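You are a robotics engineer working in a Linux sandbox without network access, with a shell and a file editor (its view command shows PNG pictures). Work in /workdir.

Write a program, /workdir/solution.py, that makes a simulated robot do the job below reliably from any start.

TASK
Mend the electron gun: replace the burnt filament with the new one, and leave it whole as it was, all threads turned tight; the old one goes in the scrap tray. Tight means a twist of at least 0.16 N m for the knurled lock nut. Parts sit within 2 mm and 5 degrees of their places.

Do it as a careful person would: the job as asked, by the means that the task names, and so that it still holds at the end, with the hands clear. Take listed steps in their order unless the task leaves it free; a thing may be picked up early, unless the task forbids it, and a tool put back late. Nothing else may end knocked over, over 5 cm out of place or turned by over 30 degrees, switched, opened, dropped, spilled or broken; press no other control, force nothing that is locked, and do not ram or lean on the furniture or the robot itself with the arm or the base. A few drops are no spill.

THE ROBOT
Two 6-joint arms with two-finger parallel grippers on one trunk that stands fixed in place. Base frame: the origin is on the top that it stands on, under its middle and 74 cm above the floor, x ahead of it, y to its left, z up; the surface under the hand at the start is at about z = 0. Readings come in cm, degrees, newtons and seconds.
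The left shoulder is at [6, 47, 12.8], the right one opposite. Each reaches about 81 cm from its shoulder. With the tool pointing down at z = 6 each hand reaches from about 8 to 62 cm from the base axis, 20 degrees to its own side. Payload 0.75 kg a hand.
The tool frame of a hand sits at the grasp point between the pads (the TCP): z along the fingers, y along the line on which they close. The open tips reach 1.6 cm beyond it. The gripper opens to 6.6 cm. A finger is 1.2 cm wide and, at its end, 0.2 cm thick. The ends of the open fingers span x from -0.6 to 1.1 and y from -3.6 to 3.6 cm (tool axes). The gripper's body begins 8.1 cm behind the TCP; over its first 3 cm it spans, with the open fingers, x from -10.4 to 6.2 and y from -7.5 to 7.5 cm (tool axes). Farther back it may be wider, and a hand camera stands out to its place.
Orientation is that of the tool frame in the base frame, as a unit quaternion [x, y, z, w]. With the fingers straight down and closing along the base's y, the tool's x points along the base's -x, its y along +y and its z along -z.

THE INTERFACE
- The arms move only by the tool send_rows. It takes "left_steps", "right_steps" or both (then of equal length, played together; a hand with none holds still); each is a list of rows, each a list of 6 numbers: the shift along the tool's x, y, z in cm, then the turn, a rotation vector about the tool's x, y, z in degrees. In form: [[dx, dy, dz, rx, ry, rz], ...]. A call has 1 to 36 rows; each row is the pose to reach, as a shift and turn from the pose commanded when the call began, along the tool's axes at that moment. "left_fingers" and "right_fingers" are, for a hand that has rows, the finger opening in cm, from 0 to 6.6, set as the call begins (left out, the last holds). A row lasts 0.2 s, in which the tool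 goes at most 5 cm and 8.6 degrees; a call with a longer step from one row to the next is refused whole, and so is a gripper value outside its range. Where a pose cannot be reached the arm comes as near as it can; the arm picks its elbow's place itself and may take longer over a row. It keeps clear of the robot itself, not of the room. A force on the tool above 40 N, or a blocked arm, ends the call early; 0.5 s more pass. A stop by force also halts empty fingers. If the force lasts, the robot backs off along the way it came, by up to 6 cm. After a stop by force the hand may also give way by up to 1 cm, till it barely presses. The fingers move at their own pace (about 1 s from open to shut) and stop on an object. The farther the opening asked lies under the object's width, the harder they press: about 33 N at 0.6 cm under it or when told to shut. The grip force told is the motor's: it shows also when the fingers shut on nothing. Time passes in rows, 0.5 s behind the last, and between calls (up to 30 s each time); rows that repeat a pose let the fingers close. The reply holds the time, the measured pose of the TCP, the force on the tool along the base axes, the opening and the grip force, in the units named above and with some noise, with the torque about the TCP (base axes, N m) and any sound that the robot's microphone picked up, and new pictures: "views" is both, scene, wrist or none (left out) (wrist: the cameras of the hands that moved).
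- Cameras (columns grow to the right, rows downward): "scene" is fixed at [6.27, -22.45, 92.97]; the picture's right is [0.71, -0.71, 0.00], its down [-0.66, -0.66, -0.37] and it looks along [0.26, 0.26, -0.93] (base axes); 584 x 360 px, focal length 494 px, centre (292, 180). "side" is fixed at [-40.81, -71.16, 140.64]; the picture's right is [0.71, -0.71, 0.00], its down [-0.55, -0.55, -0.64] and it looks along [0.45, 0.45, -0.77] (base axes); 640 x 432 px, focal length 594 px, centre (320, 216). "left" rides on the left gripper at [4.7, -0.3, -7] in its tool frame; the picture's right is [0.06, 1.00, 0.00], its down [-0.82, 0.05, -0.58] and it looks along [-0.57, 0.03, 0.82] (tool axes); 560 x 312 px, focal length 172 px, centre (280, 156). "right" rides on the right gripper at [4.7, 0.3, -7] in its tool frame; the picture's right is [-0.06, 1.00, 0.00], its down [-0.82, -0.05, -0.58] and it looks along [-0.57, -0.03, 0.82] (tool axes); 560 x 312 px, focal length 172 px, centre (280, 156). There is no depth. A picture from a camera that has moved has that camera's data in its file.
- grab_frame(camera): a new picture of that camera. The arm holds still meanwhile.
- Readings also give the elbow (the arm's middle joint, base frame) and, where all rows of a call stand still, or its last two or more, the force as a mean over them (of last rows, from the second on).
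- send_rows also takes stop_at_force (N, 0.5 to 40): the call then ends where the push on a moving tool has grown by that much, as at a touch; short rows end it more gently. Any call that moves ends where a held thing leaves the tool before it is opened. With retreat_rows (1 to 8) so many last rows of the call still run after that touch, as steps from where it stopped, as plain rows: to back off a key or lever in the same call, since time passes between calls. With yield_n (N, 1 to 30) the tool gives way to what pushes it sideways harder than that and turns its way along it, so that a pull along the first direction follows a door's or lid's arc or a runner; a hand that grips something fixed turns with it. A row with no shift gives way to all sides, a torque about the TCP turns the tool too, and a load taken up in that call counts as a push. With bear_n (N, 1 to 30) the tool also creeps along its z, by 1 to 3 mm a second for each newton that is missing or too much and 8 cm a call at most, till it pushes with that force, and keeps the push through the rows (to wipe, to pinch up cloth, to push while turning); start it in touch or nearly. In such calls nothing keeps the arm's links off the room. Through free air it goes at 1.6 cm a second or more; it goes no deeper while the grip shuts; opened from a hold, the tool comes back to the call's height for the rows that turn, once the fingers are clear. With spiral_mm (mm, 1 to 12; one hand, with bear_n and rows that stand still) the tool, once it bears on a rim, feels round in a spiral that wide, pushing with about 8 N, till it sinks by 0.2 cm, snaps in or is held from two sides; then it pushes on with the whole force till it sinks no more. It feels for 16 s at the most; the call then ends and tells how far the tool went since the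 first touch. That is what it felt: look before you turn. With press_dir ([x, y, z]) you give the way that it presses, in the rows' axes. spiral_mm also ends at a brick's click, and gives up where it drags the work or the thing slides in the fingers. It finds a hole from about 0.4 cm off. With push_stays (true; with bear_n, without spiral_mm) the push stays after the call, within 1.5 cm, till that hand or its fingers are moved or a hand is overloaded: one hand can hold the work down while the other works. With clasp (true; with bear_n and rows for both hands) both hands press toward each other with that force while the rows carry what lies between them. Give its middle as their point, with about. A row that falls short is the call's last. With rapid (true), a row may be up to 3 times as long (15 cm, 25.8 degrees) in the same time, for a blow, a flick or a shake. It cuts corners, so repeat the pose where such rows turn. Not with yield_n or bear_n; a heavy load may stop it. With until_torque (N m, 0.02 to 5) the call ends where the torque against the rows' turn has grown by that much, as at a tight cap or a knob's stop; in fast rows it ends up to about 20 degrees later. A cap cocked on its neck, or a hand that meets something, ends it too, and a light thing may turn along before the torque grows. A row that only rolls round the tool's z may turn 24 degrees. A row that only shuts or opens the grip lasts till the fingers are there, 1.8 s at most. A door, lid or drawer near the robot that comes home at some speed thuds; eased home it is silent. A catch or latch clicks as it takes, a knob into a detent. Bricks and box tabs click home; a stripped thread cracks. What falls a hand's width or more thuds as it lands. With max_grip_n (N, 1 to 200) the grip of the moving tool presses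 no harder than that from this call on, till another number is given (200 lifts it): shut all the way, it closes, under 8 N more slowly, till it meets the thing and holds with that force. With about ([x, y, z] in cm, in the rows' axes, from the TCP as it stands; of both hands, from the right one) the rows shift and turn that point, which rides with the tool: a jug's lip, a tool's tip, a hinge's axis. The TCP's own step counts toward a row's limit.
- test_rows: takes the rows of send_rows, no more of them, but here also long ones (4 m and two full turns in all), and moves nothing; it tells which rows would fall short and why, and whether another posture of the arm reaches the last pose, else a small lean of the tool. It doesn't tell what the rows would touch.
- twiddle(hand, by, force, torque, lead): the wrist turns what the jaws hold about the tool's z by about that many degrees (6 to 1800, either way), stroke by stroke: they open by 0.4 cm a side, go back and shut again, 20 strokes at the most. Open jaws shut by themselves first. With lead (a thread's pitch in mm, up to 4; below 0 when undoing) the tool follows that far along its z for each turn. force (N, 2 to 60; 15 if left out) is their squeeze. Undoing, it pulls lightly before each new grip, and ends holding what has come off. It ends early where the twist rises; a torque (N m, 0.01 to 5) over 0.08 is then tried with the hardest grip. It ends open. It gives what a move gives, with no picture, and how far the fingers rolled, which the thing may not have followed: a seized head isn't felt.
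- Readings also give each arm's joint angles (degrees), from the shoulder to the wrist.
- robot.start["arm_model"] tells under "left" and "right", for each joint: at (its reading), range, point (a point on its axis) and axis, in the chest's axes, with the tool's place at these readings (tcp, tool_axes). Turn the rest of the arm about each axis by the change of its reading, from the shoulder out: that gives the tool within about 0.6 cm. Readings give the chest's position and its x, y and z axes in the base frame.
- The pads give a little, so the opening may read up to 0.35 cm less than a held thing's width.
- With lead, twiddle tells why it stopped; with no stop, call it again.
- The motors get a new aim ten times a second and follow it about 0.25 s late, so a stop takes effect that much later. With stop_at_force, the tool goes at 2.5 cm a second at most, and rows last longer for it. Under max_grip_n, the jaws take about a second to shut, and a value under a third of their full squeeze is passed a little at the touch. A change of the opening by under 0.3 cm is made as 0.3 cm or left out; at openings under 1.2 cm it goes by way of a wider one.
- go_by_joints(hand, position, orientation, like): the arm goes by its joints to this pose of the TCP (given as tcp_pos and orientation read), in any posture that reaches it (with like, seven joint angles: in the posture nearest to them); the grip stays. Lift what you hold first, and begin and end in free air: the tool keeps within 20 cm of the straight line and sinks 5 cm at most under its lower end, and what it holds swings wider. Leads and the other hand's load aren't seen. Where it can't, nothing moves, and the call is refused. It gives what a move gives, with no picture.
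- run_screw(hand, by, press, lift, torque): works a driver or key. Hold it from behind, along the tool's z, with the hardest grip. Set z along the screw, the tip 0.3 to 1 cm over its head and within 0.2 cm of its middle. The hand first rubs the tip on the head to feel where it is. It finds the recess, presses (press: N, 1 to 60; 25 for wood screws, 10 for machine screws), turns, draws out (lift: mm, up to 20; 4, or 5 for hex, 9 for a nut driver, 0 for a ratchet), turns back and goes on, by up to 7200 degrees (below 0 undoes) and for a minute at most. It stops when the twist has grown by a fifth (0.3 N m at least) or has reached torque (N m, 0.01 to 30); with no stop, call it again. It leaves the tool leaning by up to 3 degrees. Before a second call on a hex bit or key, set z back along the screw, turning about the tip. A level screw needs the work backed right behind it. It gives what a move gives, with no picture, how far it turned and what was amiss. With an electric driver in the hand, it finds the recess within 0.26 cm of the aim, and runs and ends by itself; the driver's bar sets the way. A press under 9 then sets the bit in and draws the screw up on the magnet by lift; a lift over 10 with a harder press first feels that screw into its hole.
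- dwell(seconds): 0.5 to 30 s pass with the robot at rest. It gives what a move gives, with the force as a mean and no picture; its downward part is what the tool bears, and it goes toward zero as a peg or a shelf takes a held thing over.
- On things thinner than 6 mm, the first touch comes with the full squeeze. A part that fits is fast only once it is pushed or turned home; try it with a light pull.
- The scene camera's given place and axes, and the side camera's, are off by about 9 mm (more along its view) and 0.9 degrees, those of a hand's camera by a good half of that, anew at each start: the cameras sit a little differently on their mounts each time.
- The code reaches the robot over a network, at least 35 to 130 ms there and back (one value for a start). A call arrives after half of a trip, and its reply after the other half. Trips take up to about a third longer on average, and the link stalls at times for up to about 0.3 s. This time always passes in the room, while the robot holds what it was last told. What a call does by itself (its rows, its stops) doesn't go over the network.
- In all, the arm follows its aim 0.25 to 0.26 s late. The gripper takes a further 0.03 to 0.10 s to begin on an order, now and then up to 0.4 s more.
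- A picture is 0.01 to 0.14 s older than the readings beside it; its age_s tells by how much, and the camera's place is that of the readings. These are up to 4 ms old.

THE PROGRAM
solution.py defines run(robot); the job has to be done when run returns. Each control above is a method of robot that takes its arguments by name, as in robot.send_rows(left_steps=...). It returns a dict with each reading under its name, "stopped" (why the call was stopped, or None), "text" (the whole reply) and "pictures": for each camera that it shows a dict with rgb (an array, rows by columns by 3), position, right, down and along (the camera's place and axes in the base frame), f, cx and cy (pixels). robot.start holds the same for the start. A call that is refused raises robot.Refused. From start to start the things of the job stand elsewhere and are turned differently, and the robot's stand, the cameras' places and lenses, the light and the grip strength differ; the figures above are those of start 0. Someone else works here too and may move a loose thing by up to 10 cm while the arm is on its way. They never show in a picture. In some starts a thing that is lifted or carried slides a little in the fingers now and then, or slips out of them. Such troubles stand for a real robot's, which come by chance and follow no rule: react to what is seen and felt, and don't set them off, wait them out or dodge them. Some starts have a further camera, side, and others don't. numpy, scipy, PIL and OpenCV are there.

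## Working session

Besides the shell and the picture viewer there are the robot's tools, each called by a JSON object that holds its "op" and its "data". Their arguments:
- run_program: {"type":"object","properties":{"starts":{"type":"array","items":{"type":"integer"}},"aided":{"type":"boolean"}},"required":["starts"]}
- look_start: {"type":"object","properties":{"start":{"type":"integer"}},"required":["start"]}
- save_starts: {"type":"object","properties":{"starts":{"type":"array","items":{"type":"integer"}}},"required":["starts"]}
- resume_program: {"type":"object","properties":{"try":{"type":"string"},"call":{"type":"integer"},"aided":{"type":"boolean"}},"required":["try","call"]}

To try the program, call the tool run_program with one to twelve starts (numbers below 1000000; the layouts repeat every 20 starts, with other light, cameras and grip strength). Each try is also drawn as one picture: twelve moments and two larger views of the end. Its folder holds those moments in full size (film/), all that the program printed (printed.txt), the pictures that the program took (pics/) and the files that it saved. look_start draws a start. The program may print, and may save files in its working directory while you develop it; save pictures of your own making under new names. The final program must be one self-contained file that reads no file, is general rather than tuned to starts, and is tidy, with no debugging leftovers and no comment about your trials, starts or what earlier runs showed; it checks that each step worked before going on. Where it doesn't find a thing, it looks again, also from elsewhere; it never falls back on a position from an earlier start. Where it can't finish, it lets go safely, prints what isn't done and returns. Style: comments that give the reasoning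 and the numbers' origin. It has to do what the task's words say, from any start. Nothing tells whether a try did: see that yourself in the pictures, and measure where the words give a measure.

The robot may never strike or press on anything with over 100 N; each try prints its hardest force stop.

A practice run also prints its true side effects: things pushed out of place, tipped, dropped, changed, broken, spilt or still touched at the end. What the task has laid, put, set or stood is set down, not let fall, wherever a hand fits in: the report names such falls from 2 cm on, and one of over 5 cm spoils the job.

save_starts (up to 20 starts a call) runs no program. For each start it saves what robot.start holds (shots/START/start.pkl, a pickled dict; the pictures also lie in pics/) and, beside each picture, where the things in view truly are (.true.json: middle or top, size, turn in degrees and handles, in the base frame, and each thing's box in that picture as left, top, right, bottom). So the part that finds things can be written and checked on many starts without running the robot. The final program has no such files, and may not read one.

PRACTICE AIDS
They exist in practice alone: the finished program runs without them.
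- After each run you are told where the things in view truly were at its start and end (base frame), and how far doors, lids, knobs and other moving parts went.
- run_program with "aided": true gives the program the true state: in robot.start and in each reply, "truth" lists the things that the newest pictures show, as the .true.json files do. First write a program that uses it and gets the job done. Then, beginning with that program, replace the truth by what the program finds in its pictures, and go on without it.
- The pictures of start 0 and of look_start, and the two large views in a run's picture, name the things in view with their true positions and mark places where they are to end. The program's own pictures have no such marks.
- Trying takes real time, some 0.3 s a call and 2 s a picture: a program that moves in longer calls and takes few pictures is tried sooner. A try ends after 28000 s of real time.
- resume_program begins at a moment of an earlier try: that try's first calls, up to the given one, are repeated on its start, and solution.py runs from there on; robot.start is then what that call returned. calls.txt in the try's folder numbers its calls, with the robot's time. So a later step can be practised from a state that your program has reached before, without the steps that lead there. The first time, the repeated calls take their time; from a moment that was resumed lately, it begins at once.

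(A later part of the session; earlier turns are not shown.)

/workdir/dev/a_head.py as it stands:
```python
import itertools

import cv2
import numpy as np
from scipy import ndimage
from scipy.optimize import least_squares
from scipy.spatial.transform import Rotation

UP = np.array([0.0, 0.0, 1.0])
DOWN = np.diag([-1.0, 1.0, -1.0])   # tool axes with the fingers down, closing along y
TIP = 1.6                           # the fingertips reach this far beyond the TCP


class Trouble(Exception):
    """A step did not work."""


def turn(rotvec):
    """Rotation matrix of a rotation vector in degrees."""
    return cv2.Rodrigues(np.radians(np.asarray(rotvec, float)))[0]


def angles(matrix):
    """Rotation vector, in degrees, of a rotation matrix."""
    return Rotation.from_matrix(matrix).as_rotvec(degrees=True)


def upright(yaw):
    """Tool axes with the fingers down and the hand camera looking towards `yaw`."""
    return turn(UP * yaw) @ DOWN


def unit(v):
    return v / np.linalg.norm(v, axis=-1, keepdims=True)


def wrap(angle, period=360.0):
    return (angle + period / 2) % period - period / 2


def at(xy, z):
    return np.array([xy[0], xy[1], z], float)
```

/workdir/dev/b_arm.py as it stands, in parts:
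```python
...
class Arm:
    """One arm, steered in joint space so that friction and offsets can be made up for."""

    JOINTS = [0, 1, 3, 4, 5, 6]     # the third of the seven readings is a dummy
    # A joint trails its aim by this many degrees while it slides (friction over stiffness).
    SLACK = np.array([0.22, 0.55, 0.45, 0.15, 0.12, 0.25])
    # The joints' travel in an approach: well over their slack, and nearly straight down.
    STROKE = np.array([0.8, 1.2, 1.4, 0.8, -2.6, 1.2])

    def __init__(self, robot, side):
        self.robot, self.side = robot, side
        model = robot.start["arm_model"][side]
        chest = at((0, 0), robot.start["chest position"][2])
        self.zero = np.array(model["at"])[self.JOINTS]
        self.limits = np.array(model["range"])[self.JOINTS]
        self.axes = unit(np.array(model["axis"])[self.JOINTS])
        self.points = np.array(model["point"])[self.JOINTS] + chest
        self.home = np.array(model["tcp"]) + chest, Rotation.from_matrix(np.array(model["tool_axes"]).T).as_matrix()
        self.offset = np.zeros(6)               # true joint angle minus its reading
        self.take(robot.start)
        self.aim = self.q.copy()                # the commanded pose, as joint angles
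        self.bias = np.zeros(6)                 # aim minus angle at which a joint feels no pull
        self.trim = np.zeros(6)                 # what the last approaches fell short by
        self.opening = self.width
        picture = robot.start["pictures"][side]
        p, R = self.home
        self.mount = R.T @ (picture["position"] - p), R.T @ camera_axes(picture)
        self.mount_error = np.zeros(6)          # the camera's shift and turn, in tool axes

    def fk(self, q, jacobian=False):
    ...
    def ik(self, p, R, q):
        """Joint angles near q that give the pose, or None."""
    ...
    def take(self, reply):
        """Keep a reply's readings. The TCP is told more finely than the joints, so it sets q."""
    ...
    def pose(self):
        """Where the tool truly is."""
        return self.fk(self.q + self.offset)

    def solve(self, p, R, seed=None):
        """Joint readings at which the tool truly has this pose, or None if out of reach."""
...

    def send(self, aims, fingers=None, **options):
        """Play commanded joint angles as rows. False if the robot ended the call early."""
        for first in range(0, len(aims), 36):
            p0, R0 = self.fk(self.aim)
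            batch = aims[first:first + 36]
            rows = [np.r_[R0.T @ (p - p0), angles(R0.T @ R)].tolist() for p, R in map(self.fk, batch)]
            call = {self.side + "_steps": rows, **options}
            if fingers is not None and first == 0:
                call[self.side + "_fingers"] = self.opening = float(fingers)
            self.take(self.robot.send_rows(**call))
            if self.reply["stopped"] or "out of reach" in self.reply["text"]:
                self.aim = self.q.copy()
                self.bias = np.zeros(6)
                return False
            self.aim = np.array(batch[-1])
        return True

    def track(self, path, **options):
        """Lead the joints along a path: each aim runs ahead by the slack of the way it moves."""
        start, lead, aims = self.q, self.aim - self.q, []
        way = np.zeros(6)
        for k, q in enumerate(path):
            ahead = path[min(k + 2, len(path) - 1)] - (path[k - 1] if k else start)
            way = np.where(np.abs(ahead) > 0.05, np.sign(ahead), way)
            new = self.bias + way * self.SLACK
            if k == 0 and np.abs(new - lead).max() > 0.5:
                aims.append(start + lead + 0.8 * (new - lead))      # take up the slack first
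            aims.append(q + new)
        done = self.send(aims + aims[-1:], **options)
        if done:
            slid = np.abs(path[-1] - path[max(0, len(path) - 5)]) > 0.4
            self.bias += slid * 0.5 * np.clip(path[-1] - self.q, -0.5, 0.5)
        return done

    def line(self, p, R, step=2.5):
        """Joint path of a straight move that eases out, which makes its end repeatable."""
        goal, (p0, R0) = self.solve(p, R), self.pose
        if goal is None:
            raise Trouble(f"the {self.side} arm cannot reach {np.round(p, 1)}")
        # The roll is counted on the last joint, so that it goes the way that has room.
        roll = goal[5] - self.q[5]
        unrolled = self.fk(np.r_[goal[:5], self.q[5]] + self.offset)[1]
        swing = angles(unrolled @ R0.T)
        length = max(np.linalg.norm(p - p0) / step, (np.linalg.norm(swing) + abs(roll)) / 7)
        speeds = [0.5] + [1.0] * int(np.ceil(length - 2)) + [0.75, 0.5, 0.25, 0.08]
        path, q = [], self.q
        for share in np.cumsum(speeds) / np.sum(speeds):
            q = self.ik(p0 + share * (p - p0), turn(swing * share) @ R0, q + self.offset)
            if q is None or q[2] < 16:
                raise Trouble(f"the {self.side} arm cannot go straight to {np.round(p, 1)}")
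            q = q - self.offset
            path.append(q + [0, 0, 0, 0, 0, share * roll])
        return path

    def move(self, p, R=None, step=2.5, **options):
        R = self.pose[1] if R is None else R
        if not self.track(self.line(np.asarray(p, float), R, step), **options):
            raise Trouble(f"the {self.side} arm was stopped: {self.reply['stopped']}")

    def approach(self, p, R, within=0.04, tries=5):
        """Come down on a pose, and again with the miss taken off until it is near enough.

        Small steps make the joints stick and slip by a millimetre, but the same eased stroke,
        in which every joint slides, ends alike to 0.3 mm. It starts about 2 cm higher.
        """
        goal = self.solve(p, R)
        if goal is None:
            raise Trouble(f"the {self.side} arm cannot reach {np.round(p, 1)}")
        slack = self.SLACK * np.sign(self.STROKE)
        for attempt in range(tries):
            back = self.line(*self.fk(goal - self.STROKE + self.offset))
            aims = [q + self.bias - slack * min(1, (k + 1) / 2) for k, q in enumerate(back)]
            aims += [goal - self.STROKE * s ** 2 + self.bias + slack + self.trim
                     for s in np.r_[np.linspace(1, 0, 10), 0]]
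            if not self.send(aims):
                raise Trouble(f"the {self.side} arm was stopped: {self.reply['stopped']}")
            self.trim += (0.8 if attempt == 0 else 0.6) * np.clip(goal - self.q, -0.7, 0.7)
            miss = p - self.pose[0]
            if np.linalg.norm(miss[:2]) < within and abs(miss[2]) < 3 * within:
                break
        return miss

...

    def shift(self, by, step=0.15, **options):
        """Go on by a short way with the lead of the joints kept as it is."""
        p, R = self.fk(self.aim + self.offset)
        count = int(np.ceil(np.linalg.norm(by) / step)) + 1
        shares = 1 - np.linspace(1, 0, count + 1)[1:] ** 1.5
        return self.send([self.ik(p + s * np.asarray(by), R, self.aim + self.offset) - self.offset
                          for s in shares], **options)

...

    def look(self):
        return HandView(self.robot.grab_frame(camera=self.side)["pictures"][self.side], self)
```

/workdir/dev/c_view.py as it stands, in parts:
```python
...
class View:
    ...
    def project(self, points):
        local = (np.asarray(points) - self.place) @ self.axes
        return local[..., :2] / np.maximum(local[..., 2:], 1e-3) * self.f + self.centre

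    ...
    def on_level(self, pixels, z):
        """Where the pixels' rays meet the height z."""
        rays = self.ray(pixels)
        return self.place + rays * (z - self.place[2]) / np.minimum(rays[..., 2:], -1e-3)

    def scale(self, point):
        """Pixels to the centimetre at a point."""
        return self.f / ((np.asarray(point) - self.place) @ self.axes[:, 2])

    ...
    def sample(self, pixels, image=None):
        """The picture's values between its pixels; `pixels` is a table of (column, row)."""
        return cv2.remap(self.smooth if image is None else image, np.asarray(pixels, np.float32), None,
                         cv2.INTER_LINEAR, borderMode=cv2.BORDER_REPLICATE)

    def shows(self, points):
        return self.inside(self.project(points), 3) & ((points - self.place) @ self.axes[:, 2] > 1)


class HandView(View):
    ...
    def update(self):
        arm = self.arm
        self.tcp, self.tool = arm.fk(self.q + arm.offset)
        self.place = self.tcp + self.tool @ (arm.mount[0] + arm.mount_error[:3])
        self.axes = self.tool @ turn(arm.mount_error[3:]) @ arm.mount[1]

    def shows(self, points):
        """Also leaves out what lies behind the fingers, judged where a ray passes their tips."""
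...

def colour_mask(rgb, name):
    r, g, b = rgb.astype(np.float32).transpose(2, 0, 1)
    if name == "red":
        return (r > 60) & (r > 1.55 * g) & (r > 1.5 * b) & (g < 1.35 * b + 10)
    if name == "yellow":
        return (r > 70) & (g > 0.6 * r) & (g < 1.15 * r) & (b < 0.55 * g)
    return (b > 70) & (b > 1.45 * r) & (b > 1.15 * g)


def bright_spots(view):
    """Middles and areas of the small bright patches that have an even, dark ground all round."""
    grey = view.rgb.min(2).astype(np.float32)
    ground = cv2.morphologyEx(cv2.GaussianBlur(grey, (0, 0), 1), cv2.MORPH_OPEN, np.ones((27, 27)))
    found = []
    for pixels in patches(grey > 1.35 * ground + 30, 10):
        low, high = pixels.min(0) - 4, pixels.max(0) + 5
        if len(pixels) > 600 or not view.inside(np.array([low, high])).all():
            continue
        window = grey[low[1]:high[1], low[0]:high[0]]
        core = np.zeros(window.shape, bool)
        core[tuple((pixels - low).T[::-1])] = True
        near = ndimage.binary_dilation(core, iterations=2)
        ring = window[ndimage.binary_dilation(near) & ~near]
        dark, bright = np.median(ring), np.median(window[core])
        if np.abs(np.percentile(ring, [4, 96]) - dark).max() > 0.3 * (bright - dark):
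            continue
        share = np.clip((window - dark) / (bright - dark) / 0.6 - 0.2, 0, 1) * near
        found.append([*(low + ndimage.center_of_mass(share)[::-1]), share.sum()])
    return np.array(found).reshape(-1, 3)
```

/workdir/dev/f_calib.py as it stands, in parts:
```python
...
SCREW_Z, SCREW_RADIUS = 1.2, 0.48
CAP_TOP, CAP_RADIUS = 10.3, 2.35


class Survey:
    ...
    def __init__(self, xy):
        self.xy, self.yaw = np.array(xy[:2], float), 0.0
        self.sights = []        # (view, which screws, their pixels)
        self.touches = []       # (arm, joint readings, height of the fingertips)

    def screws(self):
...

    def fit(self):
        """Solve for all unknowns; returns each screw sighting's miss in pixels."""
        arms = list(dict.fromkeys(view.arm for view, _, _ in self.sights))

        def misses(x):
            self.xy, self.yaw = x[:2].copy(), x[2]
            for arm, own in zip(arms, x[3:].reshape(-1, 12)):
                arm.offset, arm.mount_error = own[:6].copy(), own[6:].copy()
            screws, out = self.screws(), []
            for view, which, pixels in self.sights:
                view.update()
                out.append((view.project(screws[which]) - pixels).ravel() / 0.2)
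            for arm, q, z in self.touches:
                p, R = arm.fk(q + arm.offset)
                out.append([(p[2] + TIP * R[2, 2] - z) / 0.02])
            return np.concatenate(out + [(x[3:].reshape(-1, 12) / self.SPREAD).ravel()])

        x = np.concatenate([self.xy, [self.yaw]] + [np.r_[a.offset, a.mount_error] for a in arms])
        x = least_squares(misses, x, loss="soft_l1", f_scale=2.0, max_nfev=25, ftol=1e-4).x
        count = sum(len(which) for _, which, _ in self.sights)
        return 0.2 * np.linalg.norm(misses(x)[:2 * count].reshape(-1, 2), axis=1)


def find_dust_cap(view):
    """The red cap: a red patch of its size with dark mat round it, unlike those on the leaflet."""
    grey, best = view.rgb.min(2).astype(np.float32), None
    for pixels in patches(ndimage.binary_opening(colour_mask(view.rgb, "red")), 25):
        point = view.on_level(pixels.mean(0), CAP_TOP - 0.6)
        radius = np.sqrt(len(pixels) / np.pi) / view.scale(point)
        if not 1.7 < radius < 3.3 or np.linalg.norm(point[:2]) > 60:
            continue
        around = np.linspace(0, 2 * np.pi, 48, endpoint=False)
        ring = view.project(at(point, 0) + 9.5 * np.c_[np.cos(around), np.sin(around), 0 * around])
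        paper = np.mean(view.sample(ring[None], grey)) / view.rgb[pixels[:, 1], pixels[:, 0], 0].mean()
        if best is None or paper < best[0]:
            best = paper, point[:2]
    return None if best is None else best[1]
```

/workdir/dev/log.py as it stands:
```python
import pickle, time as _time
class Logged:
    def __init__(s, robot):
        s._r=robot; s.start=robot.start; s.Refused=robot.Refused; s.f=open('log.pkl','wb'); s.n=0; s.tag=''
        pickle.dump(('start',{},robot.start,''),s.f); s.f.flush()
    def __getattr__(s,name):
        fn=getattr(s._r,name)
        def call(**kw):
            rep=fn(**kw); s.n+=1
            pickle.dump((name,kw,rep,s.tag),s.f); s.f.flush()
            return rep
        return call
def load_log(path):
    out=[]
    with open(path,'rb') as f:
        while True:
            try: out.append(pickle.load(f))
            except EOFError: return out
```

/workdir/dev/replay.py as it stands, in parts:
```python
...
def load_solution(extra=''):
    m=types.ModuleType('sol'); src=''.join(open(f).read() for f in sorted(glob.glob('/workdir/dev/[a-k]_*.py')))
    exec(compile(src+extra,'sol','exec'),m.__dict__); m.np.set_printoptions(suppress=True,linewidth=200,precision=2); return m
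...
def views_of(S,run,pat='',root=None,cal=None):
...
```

View /tmp/m.png

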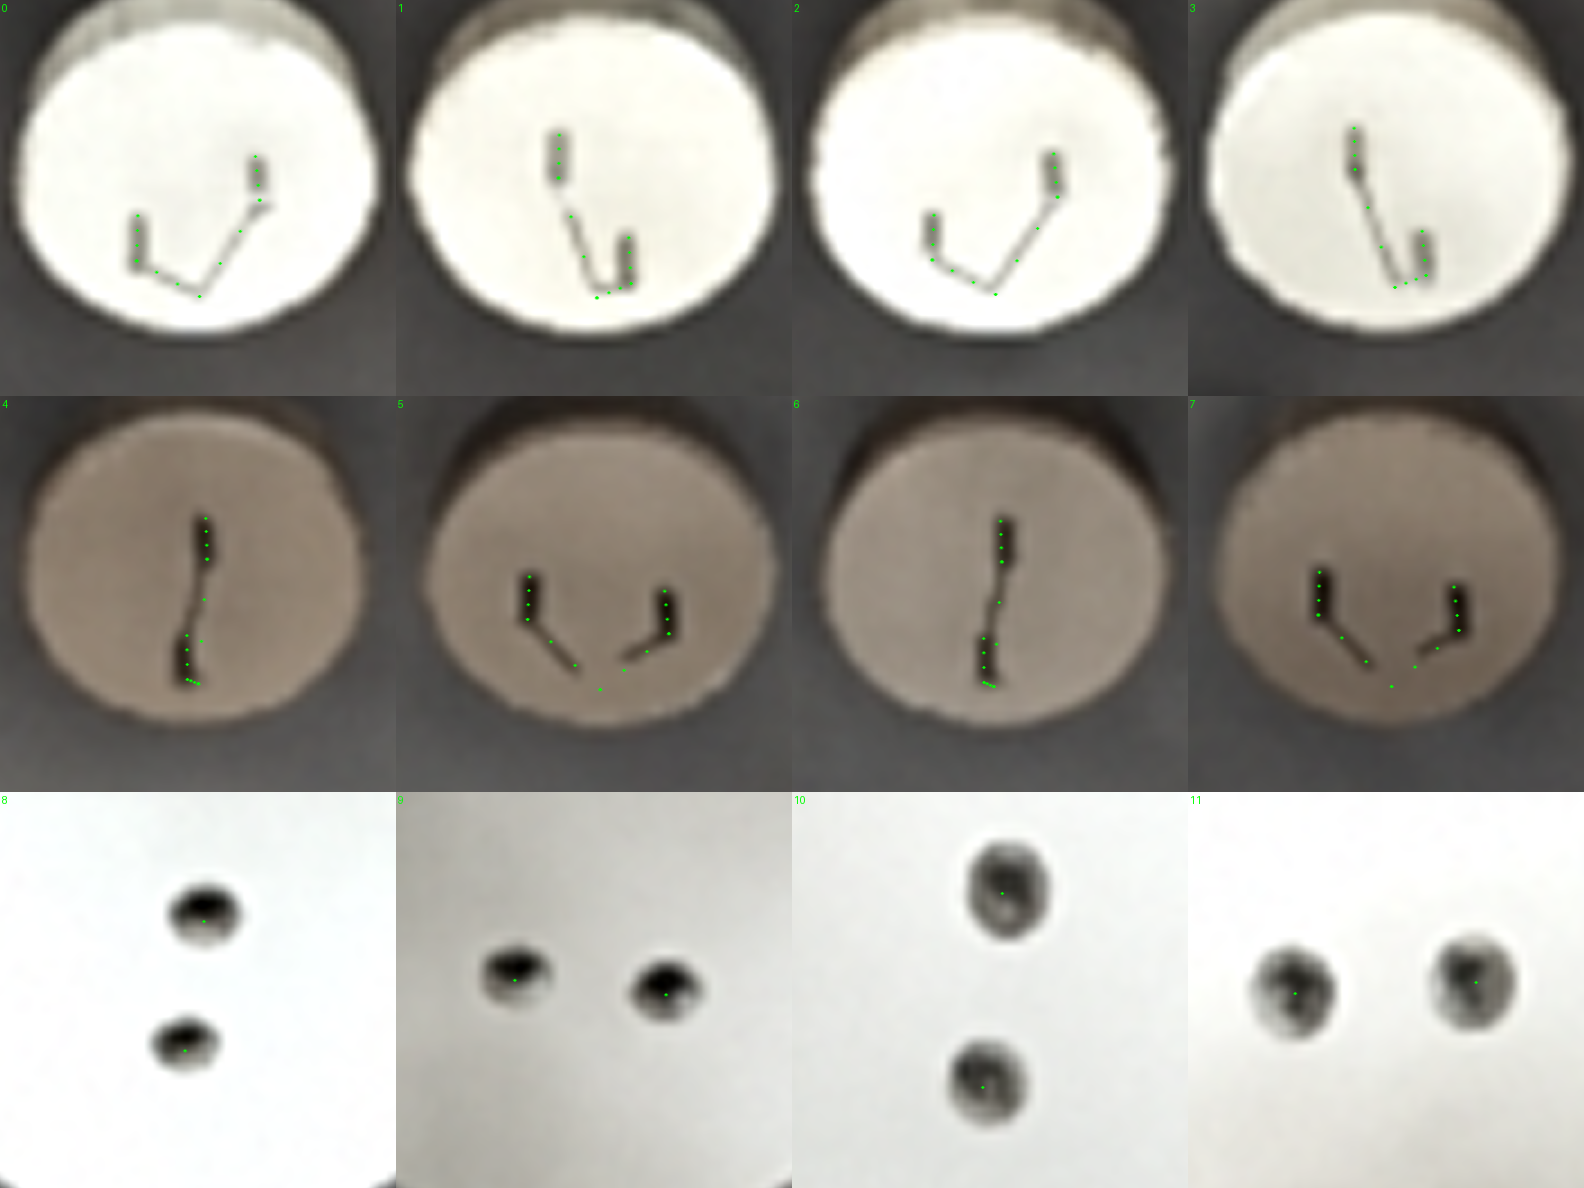

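```bash
cd /workdir && cat > dev/d_shape.py <<'EOF'


# ------------------------------------------------------------------ fitting turned parts to pictures

def circle(count):
    angle = (np.arange(count) + 0.5) * 2 * np.pi / count
    return np.c_[np.cos(angle), np.sin(angle), np.zeros(count)]


class Fit:
    """A part's pose: the middle of its underside and its axes, and how well the pictures agree.

    The swell is the number of pixels by which glare makes the part seem larger.
    """

    def __init__(self, p, R=np.eye(3), swell=0.0, support=0.0):
        self.p, self.R, self.swell, self.support = np.array(p, float), R, swell, support

    @property
    def tilt(self):
        return np.degrees(np.arccos(np.clip(self.R[2, 2], -1, 1)))

    @property
    def yaw(self):
        return np.degrees(np.arctan2(self.R[1, 0], self.R[0, 0]))

    def place(self, points):
        return self.p + np.asarray(points) @ self.R.T

    def moved(self, change, frame=np.eye(3)):
        return Fit(self.p + frame @ change[:3], turn(frame @ change[3:6]) @ self.R, self.swell + change[6])

    def within(self, p, R):
        """This pose as seen from the frame (p, R)."""
        return Fit((self.p - p) @ R, R.T @ self.R, self.swell, self.support)

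    def carried(self, p, R):
        """This pose, given in the frame (p, R), as seen from the base."""
        return Fit(p + R @ self.p, R @ self.R, self.swell, self.support)


class Shape:
    """What shows of a turned part.

    solids: the cylinders (radius, from, to) that hide things.
    rims: its edges (radius, height) or (radius, height, x); a hole has a radius below zero.
    wires: dark strokes (from, to) that stand out against the first solid's top.
    """

    def __init__(self, solids, rims, wires=()):
        self.solids = solids
        points, along = [], []
        for radius, height, *x in rims:
            ring = circle(int(26 * abs(radius)) + 10)
            points.append(abs(radius) * ring + [sum(x), 0, height])
            along.append(np.sign(radius) * np.cross(UP, ring))
        count = sum(map(len, points))
        for start, end in np.array(wires, float):
            points.append(np.linspace(start, end, 11)[1:-1])
            along.append(np.tile(unit(end - start), (9, 1)))
        self.points, self.along = np.vstack(points), np.vstack(along)
        self.wire = np.arange(len(self.points)) >= count

    def hidden(self, eye):
        points, way = self.points, eye - self.points
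        hidden = np.zeros(len(points), bool)
        nearest = -(points[:, :2] * way[:, :2]).sum(1) / np.maximum((way[:, :2] ** 2).sum(1), 1e-9)
        for radius, low, high in self.solids:
            ends = np.sort((np.array([low, high]) - points[:, 2:]) / way[:, 2:], axis=1)
            start = np.maximum(ends[:, 0], 0.01)
            passing = points + np.clip(nearest, start, ends[:, 1])[:, None] * way
            hidden |= (ends[:, 1] > start) & (np.linalg.norm(passing[:, :2], axis=1) < radius + 0.01)
        radius, _, top = self.solids[0]
        behind = points + (top - points[:, 2:]) / way[:, 2:] * way
        return hidden | self.wire & ((np.linalg.norm(behind[:, :2], axis=1) > radius - 0.15) | (eye[2] < top))

    def outline(self, view, fit):
        """Which points show, their pixels and the outward normals of their edges."""
        points = fit.place(self.points)
        which = np.flatnonzero(view.shows(points) & ~self.hidden((view.place - fit.p) @ fit.R))
        pixels = view.project(points[which])
        along = view.project(points[which] + 0.01 * self.along[which] @ fit.R.T) - pixels
        return which, pixels, unit(along[:, ::-1] * [-1, 1] + 1e-9)

    def fit(self, views, start, spread, frame=np.eye(3), guess=None, reaches=(4, 3, 2, 1.5, 1.5)):
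        """Draw the outline onto the nearest edges in the pictures, beginning at `guess`.

        `spread` tells how far the pose may be from `start` along and about the axes of `frame`,
        and how much it may swell.
        """
        spread, change, support = np.maximum(spread, 1e-3), np.zeros(7), 0.0
        if guess is not None:
            change[:6] = np.r_[(guess.p - start.p) @ frame, angles(guess.R @ start.R.T) @ frame]
        for reach in reaches:
            fit, found = start.moved(change, frame), []
            nudged = [start.moved(change + 0.01 * step, frame) for step in np.eye(7)[:6]]
            for view in views:
                which, pixels, normals = self.outline(view, fit)
                if len(which) < 8:
                    continue
                rim = ~self.wire[which]
                slopes = [((view.project(n.place(self.points[which])) - pixels) * normals).sum(1) / 0.01
                          for n in nudged]
                miss, sure = find_edges(view, pixels + fit.swell * normals * rim[:, None], normals, reach, rim)
                found.append(np.c_[np.array(slopes).T, rim, miss, sure])
            if not found:
                break
            found = np.vstack(found)
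            rows, miss, sure, step = found[:, :7], found[:, 7], found[:, 8], np.zeros(7)
            for _ in range(4):
                # Neighbouring points err alike, so each counts as if it were off by 0.6 pixels.
                weighted = rows.T * sure / (1 + ((miss - rows @ step) / (0.3 * reach)) ** 2) ** 2 / 0.6 ** 2
                step = np.linalg.solve(weighted @ rows + np.diag(spread ** -2.0),
                                       weighted @ miss - change / spread ** 2)
            change += step
            support = np.mean((np.abs(miss - rows @ step) < 0.6) * sure)
        fit = start.moved(change, frame)
        fit.support = support
        return fit

    def slide(self, view, start, reach):
        """The pose within `reach` cm, at the same height, whose rims lie best on edges."""
        which, pixels, normals = self.outline(view, start)
        rim = ~self.wire[which]
        if rim.sum() < 8:
            return start
        middle = start.place(self.points[which]).mean(0)
        count = int(reach * view.scale(middle) / 1.2) + 1
        shifts = 1.2 * (np.indices((2 * count + 1,) * 2).reshape(2, -1).T[:, None] - count)
        outer, inner = (view.sample(shifts + pixels[rim] + side * normals[rim]) for side in (1, -1))
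        slope = np.linalg.norm(outer - inner, axis=2)
        best = shifts[np.argmax((slope / (slope + 40)).mean(1)), 0]
        return Fit(start.p + view.on_level(view.project(middle) + best, middle[2]) - middle, start.R, start.swell)

    def spin(self, views, start):
        """Turn the pose about its axis till the wires lie on the darkest strokes; also how clear that is."""
        spins = np.arange(-90, 90, 3)
        shifts = 0.7 * (np.indices((5, 5)).reshape(2, -1).T[:, None] - 2)
        score = np.zeros(len(spins))
        for view in views:
            dark = cv2.morphologyEx(view.smooth.mean(2), cv2.MORPH_BLACKHAT, np.ones((5, 5)))
            for k, spin in enumerate(spins):
                which, pixels, _ = self.outline(view, Fit(start.p, start.R @ turn(UP * spin)))
                if self.wire[which].any():
                    score[k] += np.sqrt(view.sample(shifts + pixels[self.wire[which]], dark)).sum(1).max()
        best = spins[np.argmax(score)]
        rival = score[np.abs(wrap(spins - best, 180)) > 35].max()
        return Fit(start.p, start.R @ turn(UP * best), start.swell), score.max() / (rival + 1e-6)


def find_edges(view, pixels, normals, reach, rim):
    """How far along each normal the nearest edge (or dark stroke, if not `rim`) lies, and how sure it is."""
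    steps = np.arange(-np.ceil(reach * 4) - 8, np.ceil(reach * 4) + 9) / 4
    profile = view.sample(pixels[:, None] + steps[:, None] * normals[:, None])
    grey = profile.mean(2)
    response = np.where(rim[:, None], np.linalg.norm(profile[:, 9:-5] - profile[:, 5:-9], axis=2),
                        2 * (np.minimum(grey[:, :-14], grey[:, 14:]) - grey[:, 7:-7]))
    steps, inner = steps[8:-8], response[:, 1:-1]
    peaks = inner * ((inner >= response[:, :-2]) & (inner >= response[:, 2:]))
    best = np.argmax(peaks / (1 + (steps / reach) ** 2), axis=1)
    height = peaks[np.arange(len(best)), best]
    # The middle of a peak's upper part is steadier than its very top.
    share = (np.maximum(inner - 0.6 * height[:, None], 0) + 1e-9) * (np.abs(steps - steps[best, None]) < 1.1)
    return (share * steps).sum(1) / share.sum(1), np.clip((height - 4) / 10, 0, 1)
EOF
cat > dev/e_parts.py <<'EOF'


# ------------------------------------------------------------------ the parts of the gun

class Part(Shape):
    """A loose part. Heights are those of its underside, in cm.

    width: across the wall that the fingers take; grip: the TCP's height over the underside;
    seat: where it sits on the gun; mouth: where it first meets what guides it there;
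    foot: how far its pins reach below it.
    """

    def __init__(self, name, colour, width, grip, seat, mouth, solids, rims, wires=(), foot=0.0):
        super().__init__(solids, rims, wires)
        self.name, self.colour, self.width, self.grip = name, colour, width, grip
        self.seat, self.mouth, self.foot = seat, mouth, foot
        self.radius, _, self.face = solids[0]
        self.height = self.points[:, 2].max()


POST_TOP = 7.22
PIN, PIN_X = 0.8, 0.5       # the filament's pins: their length and their distance from its axis
WIRES = [((x, 0, 0.8), (x, 0, 1.4)) for x in (PIN_X, -PIN_X)] + [((x, 0, 1.4), (0, 0, 2.17)) for x in (PIN_X, -PIN_X)]
DISC = dict(width=2.6, grip=1.75, seat=POST_TOP, mouth=POST_TOP + PIN, solids=[(1.29, 0, 0.8)],
            rims=[(1.29, 0.8), (1.29, 0)], wires=WIRES, foot=PIN)

DUST_CAP = Part("dust cap", "red", 4.7, 1.9, 8.22, 9.4, [(2.36, 0, 1.97)], [(2.36, 1.97), (2.36, 0.03)])
NUT = Part("lock nut", "brass", 5.4, 1.9, 6.42, 8.1, [(2.7, 0, 1.77)], [(2.7, 1.77), (-2.03, 1.77), (2.7, 0.05)])
GRID_CAP = Part("grid cap", "bright", 4.0, 2.4, POST_TOP, 8.95, [(2.0, 0, 2.03), (2.22, 0, 0.42)],
                [(2.0, 2.03), (2.22, 0.42), (-0.08, 2.43)])
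# The copper spacer rides on the collar and is as wide, so the fingers take both at once.
COLLAR = Part("centring collar", "copper", 3.4, 1.9, POST_TOP, 8.05, [(1.68, 0, 1.68)],
              [(1.68, 1.68), (-1.22, 1.68), (1.68, 0)])
OLD = Part("burnt filament", "brown", **DISC)
NEW = Part("new filament", "bright", **DISC)
POST = Shape([(2.17, -2, 0)], [(2.17, 0), (-0.235, 0, PIN_X), (-0.235, 0, -PIN_X)])
EOF
python3 - <<'EOF'
s=open('/workdir/dev/c_view.py').read()
old=s[s.index('def colour_mask'):s.index('def bright_spots')]
new='''def colour_mask(view, name):
    """The pixels of a colour. The ratios leave room for the cameras' casts."""
    r, g, b = view.smooth.transpose(2, 0, 1)
    mat = np.percentile(view.smooth.mean(2), 45)
    return {"red": (r > 60) & (r > 1.55 * g) & (r > 1.5 * b) & (g < 1.35 * b + 10),
            "copper": (r > 90) & (r > 1.15 * g) & (g > 1.12 * b) & (r > 1.45 * b),
            "brass": (r > 70) & (g > 0.6 * r) & (g < 1.15 * r) & (b < 0.68 * g),
            "brown": (r > 1.1 * mat) & (r > 1.13 * b) & (r < 1.6 * b) & (r > g) & (g > b),
            "blue": (b > 70) & (b > 1.45 * r) & (b > 1.15 * g),
            "bright": (np.minimum(r, b) > min(1.45 * mat + 25, 190))}[name]


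'''
s=s.replace(old,new)
open('/workdir/dev/c_view.py','w').write(s)
s=open('/workdir/dev/f_calib.py').read()
s=s.replace('colour_mask(view.rgb, "red")','colour_mask(view, "red")')
s=s.replace('CAP_TOP, CAP_RADIUS = 10.3, 2.35\n','CAP_TOP = 10.32\n')
s=s.replace('''        self.touches = []       # (arm, joint readings, height of the fingertips)
''','''        self.caps = []          # (view, pixel of the middle of the dust cap's upper rim)
        self.cap = np.zeros(2)  # how far the cap sits off the gun's axis
        self.touches = []       # (arm, joint readings) with the fingertips on the cap
''')
s=s.replace('''    def fit(self):
        """Solve for all unknowns; returns each screw sighting's miss in pixels."""''','''    def match_cap(self, view):
        """The cap stands at the height of the work, so it pins the fit down where that matters."""
        start = Fit(at(self.xy + self.cap, DUST_CAP.seat))
        if view.shows(start.place(DUST_CAP.points)).mean() > 0.6:
            fit = DUST_CAP.fit([view], start, [0.5, 0.5, 0.1, 0, 0, 0, 0.3], guess=DUST_CAP.slide(view, start, 0.6))
            if fit.support > 0.5:
                self.caps.append((view, view.project(fit.place(UP * DUST_CAP.face))))

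    def fit(self):
        """Solve for all unknowns; returns each screw sighting's miss in pixels."""''')
old=s[s.index('        def misses(x):'):s.index('        count = sum(len(which)')]
new='''        views = set(sight[0] for sight in self.sights + self.caps)

        def misses(x):
            self.xy, self.yaw, self.cap = x[:2].copy(), x[2], x[3:5].copy()
            for arm, own in zip(arms, x[5:].reshape(-1, 12)):
                arm.offset, arm.mount_error = own[:6].copy(), own[6:].copy()
            for view in views:
                view.update()
            screws, cap = self.screws(), at(self.xy + self.cap, DUST_CAP.seat + DUST_CAP.face)
            out = [(view.project(screws[which]) - pixels).ravel() / 0.2 for view, which, pixels in self.sights]
            out += [(view.project(cap) - pixel) / 0.2 for view, pixel in self.caps]
            for arm, q in self.touches:
                p, R = arm.fk(q + arm.offset)
                out.append([(p[2] + TIP * R[2, 2] - CAP_TOP) / 0.02])
            return np.concatenate(out + [self.cap / 0.08, (x[5:].reshape(-1, 12) / self.SPREAD).ravel()])

        x = np.concatenate([self.xy, [self.yaw], self.cap] + [np.r_[a.offset, a.mount_error] for a in arms])
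        x = least_squares(misses, x, loss="soft_l1", f_scale=2.0, max_nfev=25, ftol=1e-4).x
'''
s=s.replace('\n'+old,new)
open('/workdir/dev/f_calib.py','w').write(s)

s=open('/workdir/dev/a_head.py').read()
s=s.replace('''def turn(rotvec)''','''class Dropped(Trouble):
    """The held part left the fingers."""


def turn(rotvec)''')
s=s.replace('''def unit(v)''','''def heading(R):
    """The yaw of tool axes, as `upright` takes it."""
    return np.degrees(np.arctan2(-R[0, 1], R[1, 1]))


def unit(v)''')
open('/workdir/dev/a_head.py','w').write(s)

s=open('/workdir/dev/b_arm.py').read()
old=s[s.index('    def send(self'):s.index('    def line(self')]
new='''    def send(self, aims, fingers=None, **options):
        """Play commanded joint angles as rows. False if a stop that the options ask for ended them."""
        for first in range(0, len(aims), 36):
            p0, R0 = self.fk(self.aim)
            batch = aims[first:first + 36]
            rows = [np.r_[R0.T @ (p - p0), angles(R0.T @ R)].tolist() for p, R in map(self.fk, batch)]
            call = {self.side + "_steps": rows, **options}
            if fingers is not None and first == 0:
                call[self.side + "_fingers"] = float(min(fingers, OPEN))
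            self.take(self.robot.send_rows(**call))
            why = self.reply["stopped"] or ("out of reach" if "out of reach" in self.reply["text"] else None)
            if why:
                # After a stop the robot takes the measured pose as the commanded one.
                self.aim, self.bias, self.trim = self.q.copy(), np.zeros(6), np.zeros(6)
                if "left the tool" in why:
                    raise Dropped(f"the part left the {self.side} hand")
                if options:
                    return False
                raise Trouble(f"the {self.side} arm was stopped: {why}")
            self.aim = np.array(batch[-1])
        return True

    def track(self, path, fingers=None):
        """Lead the joints along a path: each aim runs ahead by the slack of the way it moves."""
        start, lead, aims = self.q, self.aim - self.q, []
        way = np.zeros(6)
        for k, q in enumerate(path):
            ahead = path[min(k + 2, len(path) - 1)] - (path[k - 1] if k else start)
            way = np.where(np.abs(ahead) > 0.05, np.sign(ahead), way)
            new = self.bias + way * self.SLACK
            if k == 0 and np.abs(new - lead).max() > 0.5:
                aims.append(start + lead + 0.8 * (new - lead))      # take up the slack first
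            aims.append(q + new)
        self.send(aims + aims[-1:], fingers)
        slid = np.abs(path[-1] - path[max(0, len(path) - 5)]) > 0.4
        self.bias += slid * 0.5 * np.clip(path[-1] - self.q, -0.5, 0.5)

'''
s=s.replace(old,new)
old=s[s.index('    def move(self'):s.index('    def approach(self')]
new='''    def move(self, p, R=None, step=2.5, fingers=None):
        self.track(self.line(np.asarray(p, float), self.pose[1] if R is None else R, step), fingers)

'''
s=s.replace(old,new)
s=s.replace('''            if not self.send(aims):
                raise Trouble(f"the {self.side} arm was stopped: {self.reply['stopped']}")
''','''            self.send(aims)
''')
s=s.replace('''        self.opening = self.width
''','')
old=s[s.index('    def shift(self'):s.index('    def look(self')]
new='''    def shift(self, by, step=0.25):
        """Go on by a short way with the lead of the joints kept as it is."""
        p, R = self.fk(self.aim + self.offset)
        count = int(np.ceil(np.linalg.norm(by) / step)) + 1
        shares = 1 - np.linspace(1, 0, count + 1)[1:] ** 1.5
        self.send([self.ik(p + s * np.asarray(by), R, self.aim + self.offset) - self.offset for s in shares])

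    def lower(self, z, step=0.2):
        """Go on down, step by step, till the TCP is at z or something bears it. True if it is borne.

        The arm gives 1 mm under 2 N, so a touch shows as both a lag and a rise of the force.
        """
        start, sent, free = self.pose[0][2], 0.0, self.force[2]
        while self.pose[0][2] > z + 0.03 and sent < start - z + 0.6:
            self.shift(-UP * step)
            sent += step
            lag = sent - (start - self.pose[0][2])
            if lag > 0.15 and self.force[2] - free > 3.0 or lag > 0.45:
                return True
            if lag < 0.1:
                free = (free + self.force[2]) / 2
        return False

    def relax(self):
        """Take the lead off all joints, so that the hand neither pushes nor pulls."""
        self.send([self.q + self.bias] * 2)

    def fingers(self, opening):
        self.send([self.aim] * 2, fingers=opening)

'''
s=s.replace(old,new)
s=s.replace("SLACK = np.array([0.22, 0.55, 0.45, 0.15, 0.12, 0.25])","SLACK = np.array([0.23, 0.58, 0.42, 0.15, 0.12, 0.25])")
open('/workdir/dev/b_arm.py','w').write(s)
s=open('/workdir/dev/a_head.py').read()
s=s.replace('''beyond the TCP
''','''beyond the TCP
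OPEN = 6.6                          # the widest opening
''')
open('/workdir/dev/a_head.py','w').write(s)
EOF
cat > /tmp/t.py <<'EOF'
import sys,time; sys.path.insert(0,'/workdir/dev')
from replay import *; from mont import *
S=load_solution(); np=S.np
V=views_of(S,'015_start0'); A=V[0].arm
cal=np.array([0,.2,-.2,-.95,.74,1.03]),np.array([-.01,-.18,.23,-.06,.52,.09])
A.offset,A.mount_error=cal
for v in V: v.update()
P={'dust':(S.DUST_CAP,[13.3,-14.54,0]),'nut':(S.NUT,[21.02,-14.66,0]),'grid':(S.GRID_CAP,[28.9,-14.68,0]),'collar':(S.COLLAR,[17.08,-21.56,0]),'burnt':(S.OLD,[24.95,-21.49,.8]),'new':(S.NEW,[31.53,-6.99,.8]),'post':(S.POST,[23.05,-.71,7.22])}
for n,(sh,p) in P.items():
    vs=[v for v in V if v.tag==n]; f0=S.Fit(p,S.turn([0,0,90])); t=time.time()
    if sh.wire.any(): f0,c=sh.spin(vs,f0); print('spin',f0.yaw,c)
    f=sh.fit(vs,f0,[.5,.5,.5,10,10,10,.3]); print(n,f.p,round(f.tilt,1),round(f.yaw,1),round(f.swell,2),round(f.support,2),round(time.time()-t,2))
    for v in vs[:2]+vs[4:]:
        g=sh.fit([v],f,[.3,.3,.3,5,5,5,.3]); h=sh.fit([v],f,[.3,.3,.03,.5,.5,5,.3]); print('    ',(g.p-f.p)@v.tool,S.angles(g.R@f.R.T)@v.tool,round(g.swell,2),round(g.support,2),'|',(h.p-f.p)@v.tool)
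EOF
python3 /tmp/t.py
```

```text
dust [ 13.29 -14.53  -0.  ] 0.3 90.0 0.13 0.88 0.01
     [-0.01  0.02 -0.  ] [-0.24 -0.4  -0.  ] 0.14 0.91 | [-0.01  0.01 -0.  ]
     [-0.02  0.    0.01] [-0.22 -1.03  0.  ] 0.12 0.93 | [-0.01  0.    0.  ]
nut [ 21.01 -14.66  -0.03] 0.4 90.1 -0.03 0.97 0.02
     [-0.01  0.03  0.  ] [-0.75 -0.19 -0.  ] 0.04 0.96 | [-0.01  0.02 -0.  ]
     [-0.02 -0.    0.04] [ 0.1  -0.52 -0.01] -0.01 0.99 | [-0.01 -0.    0.03]
grid [ 28.89 -14.69  -0.04] 0.5 90.0 0.1 0.96 0.01
     [ 0.01  0.01 -0.01] [-0.23  0.16 -0.  ] 0.14 0.95 | [ 0.01  0.01 -0.  ]
     [0.   0.01 0.  ] [0.04 0.18 0.  ] 0.05 0.98 | [-0.    0.01  0.  ]
collar [ 17.08 -21.58   0.01] 1.5 90.0 -0.03 0.8 0.01
     [-0.09  0.    0.18] [-0.8   1.69 -0.03] 0.36 0.74 | [-0.    0.   -0.01]
     [-0.02  0.    0.03] [-0.05 -0.2  -0.01] -0.01 0.88 | [-0.    0.    0.01]
spin 90.0 2.334492783774118
burnt [ 24.93 -21.49   0.81] 0.5 89.2 -0.19 0.7 0.06
     [-0.11  0.02  0.12] [-1.92 -3.43  0.97] -0.2 0.79 | [-0.01 -0.01  0.  ]
     [-0.04  0.04  0.05] [-2.61  0.   -1.6 ] -0.07 0.86 | [-0.02  0.01  0.  ]
spin 36.0 1.8706704514780912
new [31.52 -6.99  0.81] 0.5 36.8 0.29 0.94 0.06
     [ 0.01  0.01 -0.03] [-0.34 -0.21 -0.89] 0.31 0.98 | [-0.01  0.   -0.  ]
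     [-0.01 -0.    0.03] [-0.43 -1.09  1.06] 0.29 0.98 | [ 0.01 -0.01  0.01]
post [23.05 -0.71  7.2 ] 0.2 89.4 0.21 0.77 0.02
     [-0.04 -0.    0.05] [-0.37  0.79 -0.05] 0.31 0.84 | [-0.02  0.    0.02]
     [-0.02 -0.01  0.03] [-0.25  0.51 -0.06] 0.33 0.83 | [-0.01 -0.01  0.01]
     [-0.01  0.03  0.08] [-0.72 -2.58 -0.43] 0.22 0.83 | [-0.01  0.03  0.02]
     [-0.03 -0.01  0.06] [-1.38  0.38 -0.35] 0.2 0.72 | [-0.02 -0.01  0.03]
```

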